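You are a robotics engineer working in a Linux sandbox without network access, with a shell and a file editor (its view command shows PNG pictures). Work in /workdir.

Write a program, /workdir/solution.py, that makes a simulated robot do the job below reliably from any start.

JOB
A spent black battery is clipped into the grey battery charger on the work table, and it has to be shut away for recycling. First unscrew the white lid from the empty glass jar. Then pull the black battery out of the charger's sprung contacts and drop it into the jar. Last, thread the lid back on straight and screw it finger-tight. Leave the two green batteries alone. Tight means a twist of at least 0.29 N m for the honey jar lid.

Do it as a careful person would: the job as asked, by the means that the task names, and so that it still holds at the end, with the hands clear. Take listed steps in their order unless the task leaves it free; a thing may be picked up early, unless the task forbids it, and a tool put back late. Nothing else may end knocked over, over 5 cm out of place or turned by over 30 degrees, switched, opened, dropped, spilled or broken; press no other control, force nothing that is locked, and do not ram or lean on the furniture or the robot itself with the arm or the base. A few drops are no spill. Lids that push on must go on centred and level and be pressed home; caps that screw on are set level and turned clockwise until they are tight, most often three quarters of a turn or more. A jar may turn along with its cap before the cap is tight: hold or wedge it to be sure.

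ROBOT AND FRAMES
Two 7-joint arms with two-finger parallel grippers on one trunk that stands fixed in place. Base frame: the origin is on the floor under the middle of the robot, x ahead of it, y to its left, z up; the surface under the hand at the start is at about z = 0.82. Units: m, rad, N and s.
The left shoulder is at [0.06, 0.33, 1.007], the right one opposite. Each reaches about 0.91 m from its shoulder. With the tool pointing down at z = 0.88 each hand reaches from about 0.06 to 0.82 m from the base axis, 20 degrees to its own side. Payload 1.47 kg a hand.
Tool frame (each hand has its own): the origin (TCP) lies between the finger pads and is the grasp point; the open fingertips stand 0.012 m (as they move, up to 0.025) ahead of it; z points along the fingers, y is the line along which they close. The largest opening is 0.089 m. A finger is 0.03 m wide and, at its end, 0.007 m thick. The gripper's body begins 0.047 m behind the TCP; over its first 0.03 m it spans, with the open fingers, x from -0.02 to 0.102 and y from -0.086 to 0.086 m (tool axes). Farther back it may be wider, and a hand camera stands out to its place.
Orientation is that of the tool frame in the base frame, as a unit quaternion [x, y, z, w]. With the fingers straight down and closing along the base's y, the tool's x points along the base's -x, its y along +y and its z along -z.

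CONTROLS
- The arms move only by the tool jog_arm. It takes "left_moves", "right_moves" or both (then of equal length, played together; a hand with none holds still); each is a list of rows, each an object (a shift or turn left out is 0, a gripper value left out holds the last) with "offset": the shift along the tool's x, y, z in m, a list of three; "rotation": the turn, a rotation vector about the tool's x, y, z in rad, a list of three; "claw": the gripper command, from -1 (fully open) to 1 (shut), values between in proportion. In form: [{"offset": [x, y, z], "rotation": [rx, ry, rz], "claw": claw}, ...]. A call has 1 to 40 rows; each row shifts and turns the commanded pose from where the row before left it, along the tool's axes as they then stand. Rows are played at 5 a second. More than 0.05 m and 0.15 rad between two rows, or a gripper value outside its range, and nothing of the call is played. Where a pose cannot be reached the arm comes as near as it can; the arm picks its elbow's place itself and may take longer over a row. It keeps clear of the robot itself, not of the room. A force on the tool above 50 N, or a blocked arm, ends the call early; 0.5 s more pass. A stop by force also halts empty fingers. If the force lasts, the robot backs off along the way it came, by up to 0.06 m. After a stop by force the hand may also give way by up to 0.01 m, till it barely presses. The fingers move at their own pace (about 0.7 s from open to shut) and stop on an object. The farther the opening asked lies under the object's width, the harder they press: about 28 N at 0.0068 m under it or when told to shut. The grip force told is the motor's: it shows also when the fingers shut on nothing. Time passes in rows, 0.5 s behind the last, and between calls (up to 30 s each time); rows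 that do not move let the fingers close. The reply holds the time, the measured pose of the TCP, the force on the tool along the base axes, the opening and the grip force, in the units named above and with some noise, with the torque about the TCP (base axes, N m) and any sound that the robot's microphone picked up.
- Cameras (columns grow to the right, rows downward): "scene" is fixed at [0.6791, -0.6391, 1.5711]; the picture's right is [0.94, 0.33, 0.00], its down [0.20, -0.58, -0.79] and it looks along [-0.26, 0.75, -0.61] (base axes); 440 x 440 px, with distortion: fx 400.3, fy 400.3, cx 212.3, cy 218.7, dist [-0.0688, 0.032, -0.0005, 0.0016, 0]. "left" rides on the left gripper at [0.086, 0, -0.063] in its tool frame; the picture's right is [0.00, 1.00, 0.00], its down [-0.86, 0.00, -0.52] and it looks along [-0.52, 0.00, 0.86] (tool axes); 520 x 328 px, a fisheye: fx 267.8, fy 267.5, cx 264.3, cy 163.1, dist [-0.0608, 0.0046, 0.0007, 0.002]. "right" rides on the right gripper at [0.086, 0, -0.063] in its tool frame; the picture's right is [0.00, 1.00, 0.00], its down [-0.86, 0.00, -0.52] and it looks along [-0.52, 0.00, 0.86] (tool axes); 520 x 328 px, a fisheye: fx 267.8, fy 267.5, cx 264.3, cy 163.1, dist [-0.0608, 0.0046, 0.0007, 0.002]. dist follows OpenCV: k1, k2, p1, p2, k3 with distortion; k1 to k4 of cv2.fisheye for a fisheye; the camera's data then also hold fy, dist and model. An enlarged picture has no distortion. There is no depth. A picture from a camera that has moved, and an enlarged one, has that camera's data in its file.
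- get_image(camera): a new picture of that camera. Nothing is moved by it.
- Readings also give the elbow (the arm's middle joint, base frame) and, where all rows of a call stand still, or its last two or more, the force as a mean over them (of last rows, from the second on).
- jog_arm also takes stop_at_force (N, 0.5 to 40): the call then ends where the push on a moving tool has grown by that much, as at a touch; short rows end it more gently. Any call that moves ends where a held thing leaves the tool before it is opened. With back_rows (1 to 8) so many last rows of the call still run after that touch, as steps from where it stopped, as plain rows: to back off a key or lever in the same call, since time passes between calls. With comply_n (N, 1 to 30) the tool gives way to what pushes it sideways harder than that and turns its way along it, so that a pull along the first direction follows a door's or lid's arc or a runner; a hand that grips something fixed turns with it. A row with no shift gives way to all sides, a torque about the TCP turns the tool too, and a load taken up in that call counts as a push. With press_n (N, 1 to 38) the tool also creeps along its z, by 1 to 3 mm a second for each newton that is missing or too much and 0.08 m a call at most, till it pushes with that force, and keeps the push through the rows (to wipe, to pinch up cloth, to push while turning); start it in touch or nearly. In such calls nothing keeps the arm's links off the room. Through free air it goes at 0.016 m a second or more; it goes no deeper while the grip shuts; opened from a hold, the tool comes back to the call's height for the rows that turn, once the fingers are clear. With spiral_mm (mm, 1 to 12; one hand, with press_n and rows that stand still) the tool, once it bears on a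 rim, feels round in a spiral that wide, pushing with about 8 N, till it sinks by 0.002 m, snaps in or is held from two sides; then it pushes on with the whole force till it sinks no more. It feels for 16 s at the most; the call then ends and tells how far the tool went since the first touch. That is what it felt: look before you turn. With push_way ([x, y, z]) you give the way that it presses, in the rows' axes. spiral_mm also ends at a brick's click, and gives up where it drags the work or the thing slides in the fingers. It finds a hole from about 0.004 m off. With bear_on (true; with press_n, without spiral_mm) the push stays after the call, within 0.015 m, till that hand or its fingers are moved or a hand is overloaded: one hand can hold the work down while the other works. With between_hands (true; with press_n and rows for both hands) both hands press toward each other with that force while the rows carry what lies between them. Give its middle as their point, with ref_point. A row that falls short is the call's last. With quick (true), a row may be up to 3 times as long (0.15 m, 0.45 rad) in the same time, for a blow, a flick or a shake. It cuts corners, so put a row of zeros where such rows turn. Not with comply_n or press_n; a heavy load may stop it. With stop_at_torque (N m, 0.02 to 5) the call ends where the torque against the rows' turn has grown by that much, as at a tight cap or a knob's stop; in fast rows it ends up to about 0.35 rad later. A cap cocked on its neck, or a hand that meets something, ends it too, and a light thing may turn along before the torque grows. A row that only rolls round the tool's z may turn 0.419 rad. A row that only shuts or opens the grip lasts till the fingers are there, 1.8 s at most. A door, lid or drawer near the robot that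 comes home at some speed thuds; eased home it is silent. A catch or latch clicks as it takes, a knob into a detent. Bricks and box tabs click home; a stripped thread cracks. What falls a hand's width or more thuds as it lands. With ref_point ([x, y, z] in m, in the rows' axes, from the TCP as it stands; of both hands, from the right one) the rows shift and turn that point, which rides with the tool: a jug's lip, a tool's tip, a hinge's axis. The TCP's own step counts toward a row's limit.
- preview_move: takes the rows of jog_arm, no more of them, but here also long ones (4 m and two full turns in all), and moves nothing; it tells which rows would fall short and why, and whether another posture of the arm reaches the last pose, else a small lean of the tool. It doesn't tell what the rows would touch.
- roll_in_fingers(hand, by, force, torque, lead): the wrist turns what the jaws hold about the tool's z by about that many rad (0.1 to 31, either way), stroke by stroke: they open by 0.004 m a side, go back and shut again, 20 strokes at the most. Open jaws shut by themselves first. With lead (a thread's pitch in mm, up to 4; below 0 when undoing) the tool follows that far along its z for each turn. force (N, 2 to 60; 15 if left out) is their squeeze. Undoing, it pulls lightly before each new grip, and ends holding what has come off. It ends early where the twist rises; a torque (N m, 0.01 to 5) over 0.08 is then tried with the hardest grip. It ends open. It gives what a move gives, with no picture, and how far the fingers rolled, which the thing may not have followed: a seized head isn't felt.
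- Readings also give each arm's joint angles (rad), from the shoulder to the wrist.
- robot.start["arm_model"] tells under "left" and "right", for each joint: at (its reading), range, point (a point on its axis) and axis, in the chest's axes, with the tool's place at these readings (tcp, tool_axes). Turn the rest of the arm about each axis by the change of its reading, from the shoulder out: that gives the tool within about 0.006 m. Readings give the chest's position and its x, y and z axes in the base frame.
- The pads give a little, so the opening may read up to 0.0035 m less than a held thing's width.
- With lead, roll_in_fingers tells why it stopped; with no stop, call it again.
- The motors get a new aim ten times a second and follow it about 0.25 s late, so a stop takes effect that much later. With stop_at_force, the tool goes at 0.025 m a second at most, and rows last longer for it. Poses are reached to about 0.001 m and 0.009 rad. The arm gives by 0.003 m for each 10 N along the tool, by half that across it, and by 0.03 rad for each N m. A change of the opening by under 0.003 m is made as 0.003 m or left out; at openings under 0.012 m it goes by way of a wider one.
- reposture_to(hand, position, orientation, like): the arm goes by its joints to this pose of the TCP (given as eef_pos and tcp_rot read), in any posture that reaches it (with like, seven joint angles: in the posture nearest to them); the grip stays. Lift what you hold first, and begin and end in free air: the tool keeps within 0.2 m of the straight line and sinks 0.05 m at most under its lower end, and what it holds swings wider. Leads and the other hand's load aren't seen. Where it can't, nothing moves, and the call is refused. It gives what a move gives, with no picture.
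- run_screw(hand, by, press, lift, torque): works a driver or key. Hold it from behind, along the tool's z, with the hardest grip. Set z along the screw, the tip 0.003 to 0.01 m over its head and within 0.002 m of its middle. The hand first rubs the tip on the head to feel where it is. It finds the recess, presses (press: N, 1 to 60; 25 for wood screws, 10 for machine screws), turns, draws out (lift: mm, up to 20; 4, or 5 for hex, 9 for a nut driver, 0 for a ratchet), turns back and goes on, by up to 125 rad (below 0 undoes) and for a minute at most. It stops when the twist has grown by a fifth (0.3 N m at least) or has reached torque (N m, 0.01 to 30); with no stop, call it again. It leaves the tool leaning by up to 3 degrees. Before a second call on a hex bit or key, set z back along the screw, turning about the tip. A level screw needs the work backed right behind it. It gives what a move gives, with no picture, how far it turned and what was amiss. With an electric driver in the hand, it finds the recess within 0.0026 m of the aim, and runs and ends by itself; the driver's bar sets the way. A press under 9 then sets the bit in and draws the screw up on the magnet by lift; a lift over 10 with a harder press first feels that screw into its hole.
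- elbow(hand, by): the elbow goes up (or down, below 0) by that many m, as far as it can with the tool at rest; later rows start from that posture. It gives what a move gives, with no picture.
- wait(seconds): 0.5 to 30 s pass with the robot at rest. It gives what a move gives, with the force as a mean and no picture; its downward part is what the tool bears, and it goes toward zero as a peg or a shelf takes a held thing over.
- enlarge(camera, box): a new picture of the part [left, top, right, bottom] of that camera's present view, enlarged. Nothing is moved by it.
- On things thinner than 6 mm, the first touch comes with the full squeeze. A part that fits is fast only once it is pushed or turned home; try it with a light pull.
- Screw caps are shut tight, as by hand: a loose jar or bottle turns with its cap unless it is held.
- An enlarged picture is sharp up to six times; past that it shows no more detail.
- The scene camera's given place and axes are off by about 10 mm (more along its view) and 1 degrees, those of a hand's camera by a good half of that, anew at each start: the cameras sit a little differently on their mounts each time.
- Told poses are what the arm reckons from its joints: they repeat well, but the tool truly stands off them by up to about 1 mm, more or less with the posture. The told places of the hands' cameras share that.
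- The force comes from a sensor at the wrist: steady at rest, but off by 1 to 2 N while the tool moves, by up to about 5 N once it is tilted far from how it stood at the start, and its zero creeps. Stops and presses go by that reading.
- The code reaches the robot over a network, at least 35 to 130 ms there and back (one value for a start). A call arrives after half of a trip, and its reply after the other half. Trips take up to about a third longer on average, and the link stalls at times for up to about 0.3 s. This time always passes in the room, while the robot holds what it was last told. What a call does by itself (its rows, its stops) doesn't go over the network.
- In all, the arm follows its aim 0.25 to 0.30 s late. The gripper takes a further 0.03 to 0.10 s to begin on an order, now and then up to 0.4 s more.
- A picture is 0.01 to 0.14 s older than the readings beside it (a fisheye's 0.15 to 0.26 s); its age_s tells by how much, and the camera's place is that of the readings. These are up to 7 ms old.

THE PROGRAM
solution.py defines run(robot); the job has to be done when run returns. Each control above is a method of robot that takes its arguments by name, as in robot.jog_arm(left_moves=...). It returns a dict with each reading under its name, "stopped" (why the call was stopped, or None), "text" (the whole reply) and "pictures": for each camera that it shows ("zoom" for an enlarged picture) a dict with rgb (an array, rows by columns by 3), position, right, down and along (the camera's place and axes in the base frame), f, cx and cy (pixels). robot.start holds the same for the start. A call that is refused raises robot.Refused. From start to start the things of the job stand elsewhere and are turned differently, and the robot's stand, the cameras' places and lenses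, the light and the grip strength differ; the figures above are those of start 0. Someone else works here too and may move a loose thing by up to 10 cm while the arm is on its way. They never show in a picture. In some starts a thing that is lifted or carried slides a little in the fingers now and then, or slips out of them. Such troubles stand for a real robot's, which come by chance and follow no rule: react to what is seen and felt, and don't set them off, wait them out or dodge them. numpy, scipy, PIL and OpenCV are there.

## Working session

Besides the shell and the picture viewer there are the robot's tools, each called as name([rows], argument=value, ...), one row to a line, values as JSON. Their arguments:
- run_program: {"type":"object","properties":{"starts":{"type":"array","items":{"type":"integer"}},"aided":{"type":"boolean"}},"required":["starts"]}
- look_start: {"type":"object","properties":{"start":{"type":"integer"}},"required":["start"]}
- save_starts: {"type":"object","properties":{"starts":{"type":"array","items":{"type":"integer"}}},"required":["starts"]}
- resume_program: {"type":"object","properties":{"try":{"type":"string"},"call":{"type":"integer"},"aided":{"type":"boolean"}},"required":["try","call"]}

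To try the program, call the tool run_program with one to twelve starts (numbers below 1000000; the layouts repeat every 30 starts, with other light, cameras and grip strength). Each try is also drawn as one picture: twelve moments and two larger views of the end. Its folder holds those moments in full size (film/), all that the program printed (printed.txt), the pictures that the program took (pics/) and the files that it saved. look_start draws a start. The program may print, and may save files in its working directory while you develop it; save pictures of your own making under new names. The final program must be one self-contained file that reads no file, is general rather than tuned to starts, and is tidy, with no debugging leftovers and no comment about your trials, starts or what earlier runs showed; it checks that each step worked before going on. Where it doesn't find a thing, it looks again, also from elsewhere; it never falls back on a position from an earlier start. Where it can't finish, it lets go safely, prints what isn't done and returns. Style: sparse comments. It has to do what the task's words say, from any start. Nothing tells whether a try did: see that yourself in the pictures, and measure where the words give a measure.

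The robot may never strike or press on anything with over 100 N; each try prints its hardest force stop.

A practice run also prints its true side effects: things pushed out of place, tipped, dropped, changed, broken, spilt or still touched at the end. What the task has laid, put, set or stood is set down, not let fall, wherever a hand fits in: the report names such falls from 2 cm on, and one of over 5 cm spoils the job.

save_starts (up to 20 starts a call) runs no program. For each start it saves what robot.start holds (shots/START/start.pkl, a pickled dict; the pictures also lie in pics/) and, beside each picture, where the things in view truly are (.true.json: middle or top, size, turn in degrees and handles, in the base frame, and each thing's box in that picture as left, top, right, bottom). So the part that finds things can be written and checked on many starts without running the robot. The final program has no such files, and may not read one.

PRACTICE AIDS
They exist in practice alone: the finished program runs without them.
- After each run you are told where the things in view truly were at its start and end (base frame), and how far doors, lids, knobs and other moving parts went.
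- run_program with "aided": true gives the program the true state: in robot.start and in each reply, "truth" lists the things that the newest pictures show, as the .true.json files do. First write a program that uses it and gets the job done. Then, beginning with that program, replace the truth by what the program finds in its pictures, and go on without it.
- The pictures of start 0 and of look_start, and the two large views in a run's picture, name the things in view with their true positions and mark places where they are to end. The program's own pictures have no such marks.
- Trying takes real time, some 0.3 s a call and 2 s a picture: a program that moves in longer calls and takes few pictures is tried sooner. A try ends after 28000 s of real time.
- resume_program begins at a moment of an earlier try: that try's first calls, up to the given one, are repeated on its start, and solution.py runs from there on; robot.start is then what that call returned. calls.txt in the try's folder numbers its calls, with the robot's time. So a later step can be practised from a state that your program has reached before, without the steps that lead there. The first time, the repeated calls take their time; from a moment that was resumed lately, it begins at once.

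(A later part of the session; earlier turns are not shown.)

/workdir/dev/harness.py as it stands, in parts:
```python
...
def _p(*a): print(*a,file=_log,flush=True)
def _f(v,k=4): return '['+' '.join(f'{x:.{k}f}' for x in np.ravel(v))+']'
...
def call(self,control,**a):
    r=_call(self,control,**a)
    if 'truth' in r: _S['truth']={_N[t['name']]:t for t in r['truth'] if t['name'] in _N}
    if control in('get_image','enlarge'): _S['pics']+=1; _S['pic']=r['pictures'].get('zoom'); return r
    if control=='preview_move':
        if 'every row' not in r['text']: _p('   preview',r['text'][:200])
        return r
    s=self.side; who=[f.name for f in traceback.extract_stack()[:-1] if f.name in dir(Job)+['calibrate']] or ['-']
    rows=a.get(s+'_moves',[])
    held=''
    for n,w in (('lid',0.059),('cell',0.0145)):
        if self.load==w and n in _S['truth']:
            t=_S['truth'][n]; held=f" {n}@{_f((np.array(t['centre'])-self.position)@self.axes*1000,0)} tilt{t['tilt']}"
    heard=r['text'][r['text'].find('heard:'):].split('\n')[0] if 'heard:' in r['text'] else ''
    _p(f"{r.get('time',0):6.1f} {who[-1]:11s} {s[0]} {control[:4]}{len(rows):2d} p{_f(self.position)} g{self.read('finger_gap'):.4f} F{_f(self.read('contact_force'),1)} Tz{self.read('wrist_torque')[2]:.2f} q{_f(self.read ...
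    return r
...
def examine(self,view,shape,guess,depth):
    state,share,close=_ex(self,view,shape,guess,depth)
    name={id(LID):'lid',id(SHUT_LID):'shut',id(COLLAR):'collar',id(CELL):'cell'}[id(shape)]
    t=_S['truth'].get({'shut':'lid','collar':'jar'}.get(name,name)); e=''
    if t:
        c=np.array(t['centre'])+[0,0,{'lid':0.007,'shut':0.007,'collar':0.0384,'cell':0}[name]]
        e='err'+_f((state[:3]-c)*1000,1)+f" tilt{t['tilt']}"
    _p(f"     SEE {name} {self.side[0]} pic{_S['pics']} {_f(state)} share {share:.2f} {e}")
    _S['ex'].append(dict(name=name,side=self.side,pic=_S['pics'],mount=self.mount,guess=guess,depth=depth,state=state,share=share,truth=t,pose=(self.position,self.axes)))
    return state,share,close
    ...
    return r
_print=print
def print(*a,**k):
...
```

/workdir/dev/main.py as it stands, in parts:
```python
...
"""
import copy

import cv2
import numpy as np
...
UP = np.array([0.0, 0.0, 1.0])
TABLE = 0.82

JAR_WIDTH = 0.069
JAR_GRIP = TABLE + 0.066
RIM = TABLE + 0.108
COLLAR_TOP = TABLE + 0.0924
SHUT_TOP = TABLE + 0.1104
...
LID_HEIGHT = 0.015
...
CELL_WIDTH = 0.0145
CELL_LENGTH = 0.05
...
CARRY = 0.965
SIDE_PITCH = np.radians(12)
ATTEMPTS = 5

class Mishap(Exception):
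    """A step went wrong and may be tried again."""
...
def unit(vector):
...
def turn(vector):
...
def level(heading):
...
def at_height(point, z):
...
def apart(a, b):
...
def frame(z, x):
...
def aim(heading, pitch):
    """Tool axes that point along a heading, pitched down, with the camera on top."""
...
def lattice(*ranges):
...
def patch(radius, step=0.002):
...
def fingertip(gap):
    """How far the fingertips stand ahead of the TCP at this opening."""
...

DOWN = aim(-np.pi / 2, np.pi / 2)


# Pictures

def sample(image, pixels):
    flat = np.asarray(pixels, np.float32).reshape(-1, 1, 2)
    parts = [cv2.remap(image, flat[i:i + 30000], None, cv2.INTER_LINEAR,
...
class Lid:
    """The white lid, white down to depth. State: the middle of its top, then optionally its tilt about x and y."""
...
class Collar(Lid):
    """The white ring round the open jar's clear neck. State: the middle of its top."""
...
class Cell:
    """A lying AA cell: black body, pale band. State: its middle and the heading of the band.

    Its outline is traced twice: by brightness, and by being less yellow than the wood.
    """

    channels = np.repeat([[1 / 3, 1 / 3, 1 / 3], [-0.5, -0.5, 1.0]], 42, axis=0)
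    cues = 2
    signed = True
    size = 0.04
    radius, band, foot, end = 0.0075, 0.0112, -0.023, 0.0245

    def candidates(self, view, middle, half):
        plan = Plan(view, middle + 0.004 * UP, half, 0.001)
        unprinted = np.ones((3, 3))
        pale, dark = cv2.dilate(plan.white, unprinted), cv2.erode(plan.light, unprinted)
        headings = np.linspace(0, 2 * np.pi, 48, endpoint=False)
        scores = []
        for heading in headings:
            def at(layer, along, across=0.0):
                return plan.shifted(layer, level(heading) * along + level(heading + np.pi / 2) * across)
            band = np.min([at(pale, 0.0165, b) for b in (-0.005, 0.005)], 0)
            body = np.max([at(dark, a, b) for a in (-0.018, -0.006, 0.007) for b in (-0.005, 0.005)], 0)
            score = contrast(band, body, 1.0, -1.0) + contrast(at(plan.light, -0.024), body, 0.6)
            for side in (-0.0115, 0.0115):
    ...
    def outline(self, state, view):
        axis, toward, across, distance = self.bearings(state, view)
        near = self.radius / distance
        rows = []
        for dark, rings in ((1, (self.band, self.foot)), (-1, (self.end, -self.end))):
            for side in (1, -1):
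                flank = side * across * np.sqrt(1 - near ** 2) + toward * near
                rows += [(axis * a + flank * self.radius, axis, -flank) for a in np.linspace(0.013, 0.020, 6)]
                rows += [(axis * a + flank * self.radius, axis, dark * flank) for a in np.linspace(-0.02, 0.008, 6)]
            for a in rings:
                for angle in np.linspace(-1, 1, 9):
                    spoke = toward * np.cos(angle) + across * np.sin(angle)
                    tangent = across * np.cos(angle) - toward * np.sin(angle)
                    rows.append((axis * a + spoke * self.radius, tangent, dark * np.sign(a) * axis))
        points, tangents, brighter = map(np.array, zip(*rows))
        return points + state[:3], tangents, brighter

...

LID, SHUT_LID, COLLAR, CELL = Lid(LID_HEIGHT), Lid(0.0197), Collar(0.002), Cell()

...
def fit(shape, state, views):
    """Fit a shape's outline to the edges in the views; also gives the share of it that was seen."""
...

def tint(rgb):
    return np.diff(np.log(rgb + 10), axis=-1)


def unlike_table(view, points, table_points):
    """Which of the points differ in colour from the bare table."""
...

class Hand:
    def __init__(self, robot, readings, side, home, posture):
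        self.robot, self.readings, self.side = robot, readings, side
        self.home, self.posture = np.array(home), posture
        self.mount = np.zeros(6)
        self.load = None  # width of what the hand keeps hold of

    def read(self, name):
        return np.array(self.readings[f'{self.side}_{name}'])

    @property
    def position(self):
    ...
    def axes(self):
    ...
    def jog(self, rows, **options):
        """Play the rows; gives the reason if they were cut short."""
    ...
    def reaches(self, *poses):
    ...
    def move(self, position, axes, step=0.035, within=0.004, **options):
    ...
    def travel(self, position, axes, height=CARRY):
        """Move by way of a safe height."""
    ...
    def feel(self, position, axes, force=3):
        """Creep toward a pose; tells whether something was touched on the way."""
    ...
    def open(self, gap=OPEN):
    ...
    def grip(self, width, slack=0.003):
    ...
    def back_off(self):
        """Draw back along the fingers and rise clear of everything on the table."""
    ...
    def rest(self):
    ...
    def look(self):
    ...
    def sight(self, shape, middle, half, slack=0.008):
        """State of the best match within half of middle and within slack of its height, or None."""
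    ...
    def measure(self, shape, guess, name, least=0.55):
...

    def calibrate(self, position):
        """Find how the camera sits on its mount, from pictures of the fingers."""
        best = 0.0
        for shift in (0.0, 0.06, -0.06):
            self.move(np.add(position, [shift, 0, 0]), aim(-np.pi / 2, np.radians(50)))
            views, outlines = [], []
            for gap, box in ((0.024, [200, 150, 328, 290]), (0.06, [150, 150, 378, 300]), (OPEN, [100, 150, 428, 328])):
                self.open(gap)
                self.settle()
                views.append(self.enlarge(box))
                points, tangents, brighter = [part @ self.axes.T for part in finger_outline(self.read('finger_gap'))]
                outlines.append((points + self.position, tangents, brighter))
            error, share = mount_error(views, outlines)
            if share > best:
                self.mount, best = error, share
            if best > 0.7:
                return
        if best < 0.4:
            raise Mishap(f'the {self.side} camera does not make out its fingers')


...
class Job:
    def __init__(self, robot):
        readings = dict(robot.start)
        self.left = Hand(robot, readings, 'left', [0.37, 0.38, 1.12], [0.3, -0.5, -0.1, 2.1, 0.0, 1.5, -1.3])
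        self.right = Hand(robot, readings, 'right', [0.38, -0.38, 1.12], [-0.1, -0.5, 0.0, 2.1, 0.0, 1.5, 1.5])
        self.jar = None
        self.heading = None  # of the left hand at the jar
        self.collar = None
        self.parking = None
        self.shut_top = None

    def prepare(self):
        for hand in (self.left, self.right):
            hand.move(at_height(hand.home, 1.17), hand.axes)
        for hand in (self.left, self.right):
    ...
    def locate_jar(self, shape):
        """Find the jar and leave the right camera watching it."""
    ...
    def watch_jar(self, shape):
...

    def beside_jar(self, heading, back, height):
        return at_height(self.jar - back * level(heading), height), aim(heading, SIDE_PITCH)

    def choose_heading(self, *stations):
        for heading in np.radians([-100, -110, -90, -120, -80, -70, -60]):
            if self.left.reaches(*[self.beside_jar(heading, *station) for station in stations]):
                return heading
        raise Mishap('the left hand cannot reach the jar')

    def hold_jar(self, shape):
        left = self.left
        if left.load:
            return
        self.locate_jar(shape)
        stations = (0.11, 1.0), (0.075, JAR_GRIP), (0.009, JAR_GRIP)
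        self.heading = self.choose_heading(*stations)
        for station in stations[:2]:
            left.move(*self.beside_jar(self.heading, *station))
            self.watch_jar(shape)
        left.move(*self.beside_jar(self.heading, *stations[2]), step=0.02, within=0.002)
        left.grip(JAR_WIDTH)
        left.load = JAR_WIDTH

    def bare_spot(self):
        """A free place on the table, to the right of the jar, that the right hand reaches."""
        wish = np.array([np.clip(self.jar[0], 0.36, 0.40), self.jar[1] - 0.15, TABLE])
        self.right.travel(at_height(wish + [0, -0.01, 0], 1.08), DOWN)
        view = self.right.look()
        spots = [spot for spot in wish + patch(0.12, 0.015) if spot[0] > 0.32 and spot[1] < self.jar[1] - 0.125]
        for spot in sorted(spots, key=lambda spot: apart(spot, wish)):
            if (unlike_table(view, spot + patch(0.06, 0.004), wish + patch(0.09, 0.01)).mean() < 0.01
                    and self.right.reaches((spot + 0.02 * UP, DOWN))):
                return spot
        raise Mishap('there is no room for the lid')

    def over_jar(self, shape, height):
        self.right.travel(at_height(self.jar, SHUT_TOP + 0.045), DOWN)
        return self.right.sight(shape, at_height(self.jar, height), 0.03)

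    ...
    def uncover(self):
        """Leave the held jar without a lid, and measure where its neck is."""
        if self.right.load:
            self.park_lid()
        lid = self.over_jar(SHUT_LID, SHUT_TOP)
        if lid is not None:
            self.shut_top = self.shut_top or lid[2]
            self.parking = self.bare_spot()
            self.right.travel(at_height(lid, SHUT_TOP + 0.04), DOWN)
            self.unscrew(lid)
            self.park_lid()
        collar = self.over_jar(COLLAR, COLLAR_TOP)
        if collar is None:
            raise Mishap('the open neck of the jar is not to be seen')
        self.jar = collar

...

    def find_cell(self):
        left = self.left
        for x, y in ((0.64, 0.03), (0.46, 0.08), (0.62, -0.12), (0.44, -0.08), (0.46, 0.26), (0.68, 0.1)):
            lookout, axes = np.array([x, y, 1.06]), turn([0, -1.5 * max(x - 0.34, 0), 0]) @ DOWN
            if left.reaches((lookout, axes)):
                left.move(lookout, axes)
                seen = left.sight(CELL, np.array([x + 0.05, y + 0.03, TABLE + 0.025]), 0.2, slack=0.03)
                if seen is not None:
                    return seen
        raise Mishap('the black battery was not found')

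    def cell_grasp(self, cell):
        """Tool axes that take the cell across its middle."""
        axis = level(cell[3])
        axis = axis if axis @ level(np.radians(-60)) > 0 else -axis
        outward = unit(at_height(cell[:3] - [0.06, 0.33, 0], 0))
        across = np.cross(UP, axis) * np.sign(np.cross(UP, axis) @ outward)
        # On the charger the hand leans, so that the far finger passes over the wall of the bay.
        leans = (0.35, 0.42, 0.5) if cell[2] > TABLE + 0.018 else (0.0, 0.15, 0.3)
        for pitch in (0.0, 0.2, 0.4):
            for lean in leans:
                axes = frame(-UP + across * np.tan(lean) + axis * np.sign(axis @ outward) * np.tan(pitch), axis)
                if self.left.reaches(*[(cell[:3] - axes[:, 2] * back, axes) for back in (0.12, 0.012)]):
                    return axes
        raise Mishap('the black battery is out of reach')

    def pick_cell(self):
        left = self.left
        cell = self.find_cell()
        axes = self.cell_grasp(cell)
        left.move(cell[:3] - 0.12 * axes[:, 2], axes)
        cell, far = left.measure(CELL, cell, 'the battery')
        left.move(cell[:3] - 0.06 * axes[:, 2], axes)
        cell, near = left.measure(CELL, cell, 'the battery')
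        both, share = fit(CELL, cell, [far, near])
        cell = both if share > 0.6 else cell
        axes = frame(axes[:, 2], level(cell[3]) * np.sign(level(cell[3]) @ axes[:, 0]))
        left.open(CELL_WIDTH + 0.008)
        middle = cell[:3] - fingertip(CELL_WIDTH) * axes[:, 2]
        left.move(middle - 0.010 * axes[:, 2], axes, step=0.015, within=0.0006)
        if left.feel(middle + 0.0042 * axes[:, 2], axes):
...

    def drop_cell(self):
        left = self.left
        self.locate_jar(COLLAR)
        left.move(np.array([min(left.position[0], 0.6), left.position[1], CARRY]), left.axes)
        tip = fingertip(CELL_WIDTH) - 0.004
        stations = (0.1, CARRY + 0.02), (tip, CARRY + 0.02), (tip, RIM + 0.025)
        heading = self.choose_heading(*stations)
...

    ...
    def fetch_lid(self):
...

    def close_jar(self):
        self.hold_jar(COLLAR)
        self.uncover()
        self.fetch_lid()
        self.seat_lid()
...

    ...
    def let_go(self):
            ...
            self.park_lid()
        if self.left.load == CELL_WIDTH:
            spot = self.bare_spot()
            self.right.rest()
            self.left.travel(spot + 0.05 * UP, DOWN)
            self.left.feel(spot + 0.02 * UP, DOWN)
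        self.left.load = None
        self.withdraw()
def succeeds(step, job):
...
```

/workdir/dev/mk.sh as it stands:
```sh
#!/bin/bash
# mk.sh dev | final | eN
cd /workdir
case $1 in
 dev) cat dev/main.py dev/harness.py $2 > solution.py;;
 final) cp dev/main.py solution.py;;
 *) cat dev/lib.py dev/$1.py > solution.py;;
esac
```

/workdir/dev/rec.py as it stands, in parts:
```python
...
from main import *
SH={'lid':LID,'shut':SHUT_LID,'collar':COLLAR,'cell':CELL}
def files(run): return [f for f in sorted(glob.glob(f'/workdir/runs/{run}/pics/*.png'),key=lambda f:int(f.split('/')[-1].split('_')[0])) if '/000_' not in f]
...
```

```bash
cd /workdir/dev && python - <<'EOF'
s=open('main.py').read()
def rep(a,b):
    global s
    assert s.count(a)==1,(a,s.count(a)); s=s.replace(a,b)
rep('''    Its outline is traced twice: by brightness, and by being less yellow than the wood.
    """

    channels = np.repeat([[1 / 3, 1 / 3, 1 / 3], [-0.5, -0.5, 1.0]], 42, axis=0)
    cues = 2
''','''    Its outline is traced by brightness and, with two cues, again by being less yellow than the wood.
    """

''')
rep('''0.0112, -0.023, 0.0245

''','''0.0112, -0.023, 0.0245

    def __init__(self, cues):
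        self.cues = cues
        self.channels = np.repeat([[1 / 3, 1 / 3, 1 / 3], [-0.5, -0.5, 1.0]][:cues], 42, axis=0)

''')
rep('''(-1, (self.end, -self.end))):''','''(-1, (self.end, -self.end)))[:self.cues]:''')
rep('''LID, SHUT_LID, COLLAR, CELL = Lid(LID_HEIGHT), Lid(0.0197), Collar(0.002), Cell()''',
'''LID, SHUT_LID, COLLAR = Lid(LID_HEIGHT), Lid(0.0197), Collar(0.002)
RAISED_CELL, FALLEN_CELL = Cell(1), Cell(2)''')

rep('''def tint(rgb):''','''def hand_points(gap):
    """Points on the fingers and on the front of the gripper's body, in the tool frame."""
    fingers = [lattice([-0.015, 0.015], [-half, 0, half], [z])
               for z, half in zip(np.linspace(0.025, -0.035, 4), gap / 2 + np.array([0.007, 0.015, 0.03, 0.042]))]
    body = lattice(np.linspace(-0.025, 0.102, 7), np.linspace(-1, 1, 7) * (gap / 2 + 0.042), [-0.047, -0.077, -0.11])
    return np.concatenate(fingers + [body])


def tint(rgb):''')

a=s.index('    def find_cell(self):'); b=s.index('    def drop_cell(self):')
s=s[:a]+'''    def find_cell(self):
        left = self.left
        for x, y in ((0.64, 0.03), (0.46, 0.08), (0.62, -0.12), (0.44, -0.08), (0.46, 0.26), (0.68, 0.12),
                     (0.3, 0.12), (0.36, -0.24)):
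            lookout = np.array([x, y, 1.06])
            if left.reaches((lookout, outstretched(lookout))):
                left.move(lookout, outstretched(lookout))
                for shape, height, slack in ((RAISED_CELL, 0.034, 0.015), (FALLEN_CELL, 0.008, 0.012)):
                    cell = left.sight(shape, np.array([x + 0.05, y + 0.03, TABLE + height]), 0.2, slack)
                    if cell is not None:
                        return shape, cell
        raise Mishap('the black battery was not found')

    def grasps(self, shape, cell, view):
        """Ways to take the cell, each with a cost."""
        by_jar = apart(cell, self.jar) < 0.15
        ahead = unit(at_height(self.jar - cell[:3] if by_jar else cell[:3] - LEFT_SHOULDER, 0))
        for quarter in range(4):
            x, y = level(cell[3] + quarter * np.pi / 2), level(cell[3] + (quarter + 1) * np.pi / 2)
            if x @ level(-np.pi / 4) < -0.53:
                continue
            if quarter % 2:
                width, shifts, leans = CELL_LENGTH, (0, 0.009, -0.009), (0,)
            else:
                # On the charger the hand leans, so that the far finger passes over the wall of the bay.
                width, shifts = CELL_WIDTH, (0, 0.025, -0.025)
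                leans = (0.35, 0.42, 0.5, 0) if shape is RAISED_CELL else (0, 0.1, 0.2)
            for shift in shifts:
                beside = width / 2 + np.arange(0.002, 0.012, 0.003)
                landing = cell[:3] + lattice(shift + np.linspace(-0.015, 0.015, 7), np.r_[beside, -beside]) @ [x, y]
                taken = np.all([unlike_table(view, landing + UP * z, cell[:3] + patch(0.04)) for z in (-0.007, 0.007)], 0)
                for (rank, lean), pitch in itertools.product(enumerate(leans), (0, 0.2, 0.35, 0.5)):
                    z = -UP + y * np.sign(y @ ahead) * np.tan(lean) + x * np.sign(x @ ahead) * np.tan(pitch)
                    grasp = Grasp(frame(z, x), width, shift, width == CELL_WIDTH and shift == pitch == 0)
                    cost = (0.02 * rank + 0.2 * pitch + 2 * abs(shift) + 0.1 * (not grasp.final)
                            + 0.03 * (x @ level(-np.pi / 3) < 0) + taken.mean() * (shape is FALLEN_CELL))
                    yield cost, grasp

    def choose_grasp(self, shape, cell, view):
        for _, grasp in sorted(self.grasps(shape, cell, view), key=lambda option: option[0]):
            hand = np.concatenate([grasp.place(cell, back) + hand_points(grasp.gap) @ grasp.axes.T for back in (0, 0.04)])
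            low = hand[hand[:, 2] < RIM + 0.005]
            if np.hypot(*(low - self.jar)[:, :2].T).min(initial=1) < JAR_WIDTH / 2 + 0.005:
                continue
            if any(apart(cell, where) < 0.01 and grasp.resembles(other) for where, other in self.failed_grasps):
                continue
            if self.left.reaches(*[(grasp.place(cell, back), grasp.axes) for back in (0.1, -0.012)]):
                return grasp
        raise Mishap('the black battery is out of reach')

    def pick_cell(self):
        left = self.left
        shape, cell = self.find_cell()
        cell, far = left.measure(shape, cell, 'the battery')
        for back in (0.12, 0.095):
            self.grasp = grasp = self.choose_grasp(shape, cell, far)
            left.move(grasp.place(cell, back), grasp.axes)
            left.open(max(grasp.gap, 0.04))
            cell, far = left.measure(shape, cell, 'the battery')
        left.move(grasp.place(cell, 0.04), grasp.axes)
        cell, near = left.measure(shape, cell, 'the battery')
        both, share = fit(shape, cell, [far, near])
        cell = both if share > 0.6 else cell
        grasp.square_up(cell)
        left.open(grasp.gap)
        left.move(grasp.place(cell, 0.012), grasp.axes, step=0.015, within=0.0006)
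        self.failed_grasps.append((cell, grasp))
        if left.feel(grasp.place(cell, -0.0042 if shape is RAISED_CELL else -0.008), grasp.axes):
            if left.position[2] > grasp.place(cell, 0.004)[2]:
                raise Mishap('something is in the way of the fingers')
            left.jog([{'offset': [0, 0, -0.0007]}])
        left.grip(grasp.width, 0.002)
        self.failed_grasps.pop()
        left.load = grasp.width
        grasp.height = left.position[2] - cell[2] + CELL_WIDTH / 2
        self.lifted = True
        left.move(left.position + 0.016 * UP, grasp.axes, step=0.005)
        if shape is RAISED_CELL:
            left.move(left.position - 0.05 * unit(at_height(left.position - LEFT_SHOULDER, 0)), grasp.axes, step=0.015)
        left.move(left.position - grasp.axes[:, 2] * (CARRY - left.position[2]) / -grasp.axes[2, 2], grasp.axes)

    def lay_cell(self):
        """Lay the held battery on bare table, where it can be taken squarely."""
        left, grasp = self.left, self.grasp
        wish = np.array([np.clip(left.position[0], 0.38, 0.62), max(left.position[1], self.jar[1] + 0.1), TABLE])
        left.travel(at_height(wish, 1.08), grasp.axes)
        spot = left.bare_spot(wish, 0.045, lambda spot: apart(spot, self.jar) > 0.16)
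        left.travel(spot + (grasp.height + 0.015) * UP, grasp.axes)
        left.feel(spot + (grasp.height - 0.01) * UP, grasp.axes)
        left.open(grasp.gap)
        left.back_off()

'''+s[b:]

rep('''# Hands

class Hand:''','''# Hands

class Grasp:
    """A way to take the lying cell; a final one holds it across its middle, fit for the jar's mouth."""

    def __init__(self, axes, width, shift, final):
        self.axes, self.width, self.shift, self.final = axes, width, shift, final
        self.gap = width + 0.008
        self.height = None  # of the TCP over what the cell lay on

    def place(self, cell, back):
        """The TCP with the fingertips this far short of the cell's axis."""
        aside = unit(at_height(self.axes[:, 0], 0)) * self.shift
        return cell[:3] + aside - self.axes[:, 2] * (fingertip(self.width) + back)

    def square_up(self, cell):
        x = level(cell[3] + (np.pi / 2 if self.width == CELL_LENGTH else 0))
        self.axes = frame(self.axes[:, 2], x * np.sign(x @ self.axes[:, 0]))

    def resembles(self, other):
        return (self.width, self.shift) == (other.width, other.shift) and self.axes[:, 2] @ other.axes[:, 2] > 0.97


class Hand:''')

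a=s.index('    def bare_spot(self):'); b=s.index('    def over_jar(')
s=s[:a]+'''    def find_parking(self):
        wish = np.array([np.clip(self.jar[0], 0.36, 0.40), self.jar[1] - 0.15, TABLE])
        self.right.travel(at_height(wish + [0, -0.01, 0], 1.08), DOWN)
        self.parking = self.right.bare_spot(wish, 0.06, lambda spot: spot[1] < self.jar[1] - 0.125)

'''+s[b:]
rep('self.parking = self.bare_spot()','self.find_parking()')
rep('''    def calibrate(self, position):''','''    def bare_spot(self, wish, radius, allowed):
        """The free place on the table nearest to the wish that is allowed and in reach."""
        view = self.look()
        for spot in sorted(wish + patch(0.15, 0.015), key=lambda spot: apart(spot, wish)):
            if (spot[0] > 0.32 and allowed(spot)
                    and unlike_table(view, spot + patch(radius, 0.004), wish + patch(0.09, 0.01)).mean() < 0.01
                    and self.reaches((spot + 0.02 * UP, DOWN))):
                return spot
        raise Mishap('there is no free place on the table')

    def calibrate(self, position):''')
rep('''DOWN = aim(-np.pi / 2, np.pi / 2)
''','''DOWN = aim(-np.pi / 2, np.pi / 2)


def outstretched(position):
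    """Fingers down, but leaning out the more the farther ahead the hand is."""
    return turn([0, -1.5 * np.clip(position[0] - 0.34, 0, 0.33), 0]) @ DOWN
''')
rep('import copy\n','import copy\nimport itertools\n')
rep('TABLE = 0.82\n','TABLE = 0.82\nLEFT_SHOULDER = np.array([0.06, 0.33, 1.007])\n')
rep('''        self.collar = None
''','')
rep('''        self.shut_top = None
''','''        self.shut_top = None
        self.grasp = None
        self.failed_grasps = []
        self.lifted = False
''')
open('main.py','w').write(s)
EOF
sed -n '/def drop_cell/,/def fetch_lid/p' main.py
```

```text
    def drop_cell(self):
        left = self.left
        self.locate_jar(COLLAR)
        left.move(np.array([min(left.position[0], 0.6), left.position[1], CARRY]), left.axes)
        tip = fingertip(CELL_WIDTH) - 0.004
        stations = (0.1, CARRY + 0.02), (tip, CARRY + 0.02), (tip, RIM + 0.025)
        heading = self.choose_heading(*stations)
        left.move(*self.beside_jar(heading, *stations[0]))
        for station in stations[1:]:
            self.watch_jar(COLLAR)
            left.move(*self.beside_jar(heading, *station), step=0.02)
        left.open(CELL_WIDTH + 0.015)
        left.move(*self.beside_jar(heading, 0.04, 1.0))
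        left.open()
        return heading

    def cell_in_jar(self, heading):
        self.left.move(at_height(self.jar - 0.03 * level(heading), 1.0), aim(heading, np.radians(45)))
        self.jar, view = self.left.measure(COLLAR, self.jar, 'the jar')
        bottom = at_height(self.jar, TABLE + 0.01) + patch(0.028)
        return unlike_table(view, bottom, bottom).mean() > 0.06

    def move_cell(self):
        if not self.left.load:
            self.right.rest()
            self.pick_cell()
        heading = self.drop_cell()
        self.right.rest()
        if not self.cell_in_jar(heading):
            raise Mishap('the battery is not in the jar')
        self.left.rest()

    def fetch_lid(self):
```

```bash
cd /workdir/dev && python - <<'EOF'
s=open('main.py').read()
def rep(a,b):
    global s
    assert s.count(a)==1,(a,s.count(a)); s=s.replace(a,b)
a=s.index('    def drop_cell(self):'); b=s.index('    def fetch_lid(self):')
s=s[:a]+'''    def drop_cell(self):
        left = self.left
        inward = np.array([min(left.position[0], 0.6), left.position[1], max(left.position[2], CARRY)])
        left.move(inward, outstretched(inward))
        tip = fingertip(CELL_WIDTH) - 0.004
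        stations = (0.1, CARRY + 0.02), (tip, CARRY + 0.02), (tip, RIM + 0.025)
        self.choose_heading(*stations)
        left.move(*self.beside_jar(*stations[0]))
        self.locate_jar(COLLAR)
        for station in stations[1:]:
            left.move(*self.beside_jar(*station), step=0.02)
            self.watch_jar(COLLAR)
        left.open(CELL_WIDTH + 0.015)
        left.move(*self.beside_jar(0.04, 1.0))
        left.open()

    def cell_in_jar(self):
        self.right.rest()
        self.left.move(at_height(self.jar - 0.03 * level(self.heading), 1.0), aim(self.heading, np.radians(45)))
        self.jar, view = self.left.measure(COLLAR, self.jar, 'the jar')
        bottom = at_height(self.jar, TABLE + 0.01) + patch(0.028)
        found = unlike_table(view, bottom, bottom).mean() > 0.06
        self.left.move(at_height(self.jar - 0.1 * level(self.heading), 1.06), DOWN)
        return found

    def move_cell(self):
        if self.lifted and not self.left.load:
            self.locate_jar(COLLAR)
            if self.cell_in_jar():
                return
        self.right.rest()
        for _ in range(3):
            if not self.left.load:
                self.pick_cell()
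            if self.grasp.final:
                self.drop_cell()
                if self.cell_in_jar():
                    return
            else:
                self.lay_cell()
        raise Mishap('the battery is not in the jar')

'''+s[b:]
rep('''    def beside_jar(self, heading, back, height):
        return at_height(self.jar - back * level(heading), height), aim(heading, SIDE_PITCH)
''','''    def beside_jar(self, back, height):
        return at_height(self.jar - back * level(self.heading), height), aim(self.heading, SIDE_PITCH)
''')
rep('''        for heading in np.radians([-100, -110, -90, -120, -80, -70, -60]):
            if self.left.reaches(*[self.beside_jar(heading, *station) for station in stations]):
                return heading
''','''        for self.heading in np.radians([-100, -110, -90, -120, -80, -70, -60]):
            if self.left.reaches(*[self.beside_jar(*station) for station in stations]):
                return
''')
rep('self.heading = self.choose_heading(*stations)','self.choose_heading(*stations)')
s=s.replace('self.beside_jar(self.heading, ','self.beside_jar(')
rep('for back in (0.12, 0.095):','for back in (0.12, 0.105):')
rep('''                raise Mishap('something is in the way of the fingers')''','''                left.move(grasp.place(cell, 0.03), grasp.axes)
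                raise Mishap('something is in the way of the fingers')''')
rep('''        if self.left.load == CELL_WIDTH:
            spot = self.bare_spot()
            self.right.rest()
            self.left.travel(spot + 0.05 * UP, DOWN)
            self.left.feel(spot + 0.02 * UP, DOWN)
''','''        if self.left.load in (CELL_WIDTH, CELL_LENGTH):
            self.right.rest()
            self.lay_cell()
''')
rep('''    def close_jar(self):
        self.hold_jar(COLLAR)''','''    def close_jar(self):
        if not self.left.load:
            self.left.rest()
        self.hold_jar(COLLAR)''')
rep('ATTEMPTS = 5','ATTEMPTS = 6')
open('main.py','w').write(s)

h=open('harness.py').read()
h=h.replace("id(CELL):'cell'}","id(RAISED_CELL):'cell',id(FALLEN_CELL):'fallen'}").replace("{'shut':'lid','collar':'jar'}","{'shut':'lid','collar':'jar','fallen':'cell'}").replace("'cell':0}[name]","'cell':0,'fallen':0}[name]")
h=h.replace("('cell',0.0145)):","('cell',0.0145),('cell',0.05)):")
h=h.replace("_print=print","""_cg=Job.choose_grasp
def choose_grasp(self,shape,cell,view):
    g=_cg(self,shape,cell,view); best=sorted(self.grasps(shape,cell,view),key=lambda o:o[0])
    c=[c for c,o in best if o.resembles(g) and o.axes[:,0]@g.axes[:,0]>0.999 and o.axes[:,2]@g.axes[:,2]>0.9999]
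    _p(f"     GRASP w{g.width} s{g.shift} z{_f(g.axes[:,2],2)} x{_f(g.axes[:,0],2)} final {g.final} cost {c[0]:.2f} best {best[0][0]:.2f}"); return g
Job.choose_grasp=choose_grasp
def restore(robot,cal,jar,parking):
    job=Job(robot); job.left.mount,job.right.mount=[np.array(c)/1000 for c in cal]
    job.jar=np.array([*jar,COLLAR_TOP]); job.heading=np.radians(-100); job.shut_top=SHUT_TOP; job.parking=np.array([*parking,TABLE])
    return job
_print=print""")
open('harness.py','w').write(h)
r=open('rec.py').read().replace("'cell':CELL}","'cell':RAISED_CELL,'fallen':FALLEN_CELL}"); open('rec.py','w').write(r)
EOF
grep CAL ../runs/017_start112/log.txt ../runs/017_start107/log.txt; grep -nE " 16[5-9]\.[0-9] s| 17[0-6]\.[0-9] s" ../runs/017_start112/calls.txt; sed -n 124,131p ../runs/017_start112/log.txt | cut -c1-100; grep -n "152.5\|144\.\|143\." ../runs/017_start112/calls.txt
```

```text
../runs/017_start112/log.txt:     CAL [5.7 -8.1 -0.6 6.6 9.4 -7.4] 0.94
../runs/017_start112/log.txt:     CAL [7.0 2.4 1.6 -5.8 3.8 2.6] 0.99
../runs/017_start107/log.txt:     CAL [3.3 -9.6 -7.4 17.8 -0.8 5.1] 0.9
../runs/017_start107/log.txt:     CAL [-1.4 0.1 -9.1 10.9 -12.9 -0.9] 0.91
141:141 165.7 s jog_arm
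142:142 167.1 s jog_arm
143:143 168.0 s jog_arm
144:144 168.8 s jog_arm
145:145 169.8 s jog_arm
146:146 170.9 s jog_arm
147:147 174.4 s jog_arm
148:148 175.8 s jog_arm
149:149 175.8 s preview_move
!! Trouble: the left hand lost what it held
 168.0 withdraw    r jog_ 1 p[0.3805 -0.3803 1.1195] g0.0887 F[-0.1 -0.1 0.0] Tz0.00 q[-0.3 -0.5 0.1
 168.8 withdraw    r jog_ 1 p[0.3805 -0.3803 1.1195] g0.0887 F[-0.1 -0.2 0.0] Tz0.00 q[-0.3 -0.5 0.1
 169.8 withdraw    l jog_ 1 p[0.7586 0.0800 0.9653] g0.0149 F[-0.7 -0.1 -0.3] Tz0.01 q[0.7 0.8 -0.5 
 170.9 withdraw    l jog_ 2 p[0.7339 0.0801 1.0305] g0.0149 F[-0.2 0.1 0.6] Tz0.00 q[0.7 0.7 -0.5 1.
 174.4 withdraw    l jog_14 p[0.3705 0.3794 1.1212] g0.0149 F[0.1 0.6 0.7] Tz-0.01 q[0.7 -0.7 -0.5 2
 175.8 withdraw    l jog_ 1 p[0.3701 0.3794 1.1210] g0.0887 F[0.1 0.2 0.1] Tz-0.01 q[0.7 -0.7 -0.5 2
 179.8 find_cell   l jog_13 p[0.6413 0.0315 1.0604] g0.0887 F[-0.4 0.3 -0.4] Tz-0.02 q[0.9 0.3 -0.4 
116:116 143.1 s jog_arm
117:117 143.2 s preview_move
128:128 152.5 s wait
129:129 152.5 s get_image
```

```bash
cd /workdir && cat > dev/x_112.py <<'EOF'

def run(robot):
    job=restore(robot,([5.7,-8.1,-0.6,6.6,9.4,-7.4],[7.0,2.4,1.6,-5.8,3.8,2.6]),(0.455,-0.192),(0.4,-0.341))
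    job.lifted=True
    print(succeeds(job.move_cell,job))
    pickle.dump(_S['ex'],open('ex.pkl','wb'))
EOF
bash dev/mk.sh dev dev/x_112.py
cat > dev/lg.sh <<'EOF'
#!/bin/bash
# compact log
grep -vE "share 0\.[0-4]| wait 0" /workdir/runs/$1/log.txt | sed -E 's/ Tz[-0-9.]+//; s/stopped in row ([0-9]+) \([a-z]+ hand\):/STOP\1/; s/(preview).* would fall short/\1/; s/ +/ /g' | { [ -z "$Q" ] && sed -E 's/ q\[[^]]*\]//' || cat; } | cut -c1-${W:-140}
EOF
chmod +x dev/lg.sh
```

```text
(no output)
```

resume_program(try="017_start112", call=148, aided=true)

```text
start 112: the program ran to its end; ended at 391 s after 252 calls; force stops 0; side effects: cell was pushed out of place; picture: runs/019_start112/film.png
truly, at the start (base frame, m): honey jar middle [0.456, -0.192, 0.874], turned 159.0 degrees; alkaline battery middle [0.765, 0.08, 0.853], turned 90.0 degrees; honey jar lid middle [0.456, -0.192, 0.924], turned 159.0 degrees
truly, at the end (base frame, m): honey jar middle [0.455, -0.192, 0.874], turned 158.0 degrees; alkaline battery middle [0.456, -0.173, 0.849], turned 129.0 degrees; test bay sprung contact middle [0.635, -0.036, 0.851], slid to -0.0 (shut 0.0, open 0.005); rechargeable battery middle [0.529, 0.05, 0.827], turned -92.0 degrees; rechargeable battery middle [0.561, 0.055, 0.827], turned -93.0 degrees; honey jar lid middle [0.4, -0.341, 0.827], turned 91.0 degrees; battery tester test button middle [0.675, -0.06, 0.847], slid to -0.0 (shut 0.0, open 0.003); coloured pencil middle [0.633, -0.17, 0.824], turned 179.0 degrees; battery tester middle [0.67, -0.06, 0.838], turned -90.0 degrees; coloured pencil middle [0.633, -0.21, 0.824], turned 179.0 degrees; coloured pencil middle [0.633, -0.25, 0.824], turned 178.0 degrees; expired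 library card middle [0.55, 0.16, 0.82], turned -100.0 degrees; coin middle [0.572, -0.47, 0.821], turned -173.0 degrees; coin middle [0.565, -0.529, 0.821], turned 120.0 degrees; mobile phone middle [0.63, -0.35, 0.824], turned -100.0 degrees; expired pool card middle [0.66, 0.16, 0.82], turned -82.0 degrees
truly, parts that move: card shredder power switch slides from 0 (shut) to 12 (open) mm: 0 at the start, 0 to 0 on the way, 0 at the end; test bay sprung contact slides from 0 (shut) to 5 (open) mm: -0 at the start, -0 to -0 on the way, -0 at the end; battery tester test button slides from 0 (shut) to 3 (open) mm: -0 at the start, -0 to -0 on the way, -0 at the end; front charging bay sprung contact slides from 0 (shut) to 5 (open) mm: -0 at the start, -0 to -0 on the way, -0 at the end; back charging bay sprung contact slides from 0 (shut) to 5 (open) mm: -0 at the start, -0 to -0 on the way, -0 at the end; shredder bin slides from 0 (shut) to 100 (open) mm: 0 at the start, 0 to 0 on the way, 0 at the end; sharpener shavings drawer slides from 0 (shut) to 45 (open) mm: -0 at the start, -0 to -0 on the way, -0 at the end
Trouble: the left fingers closed to 0.0 m
True
```

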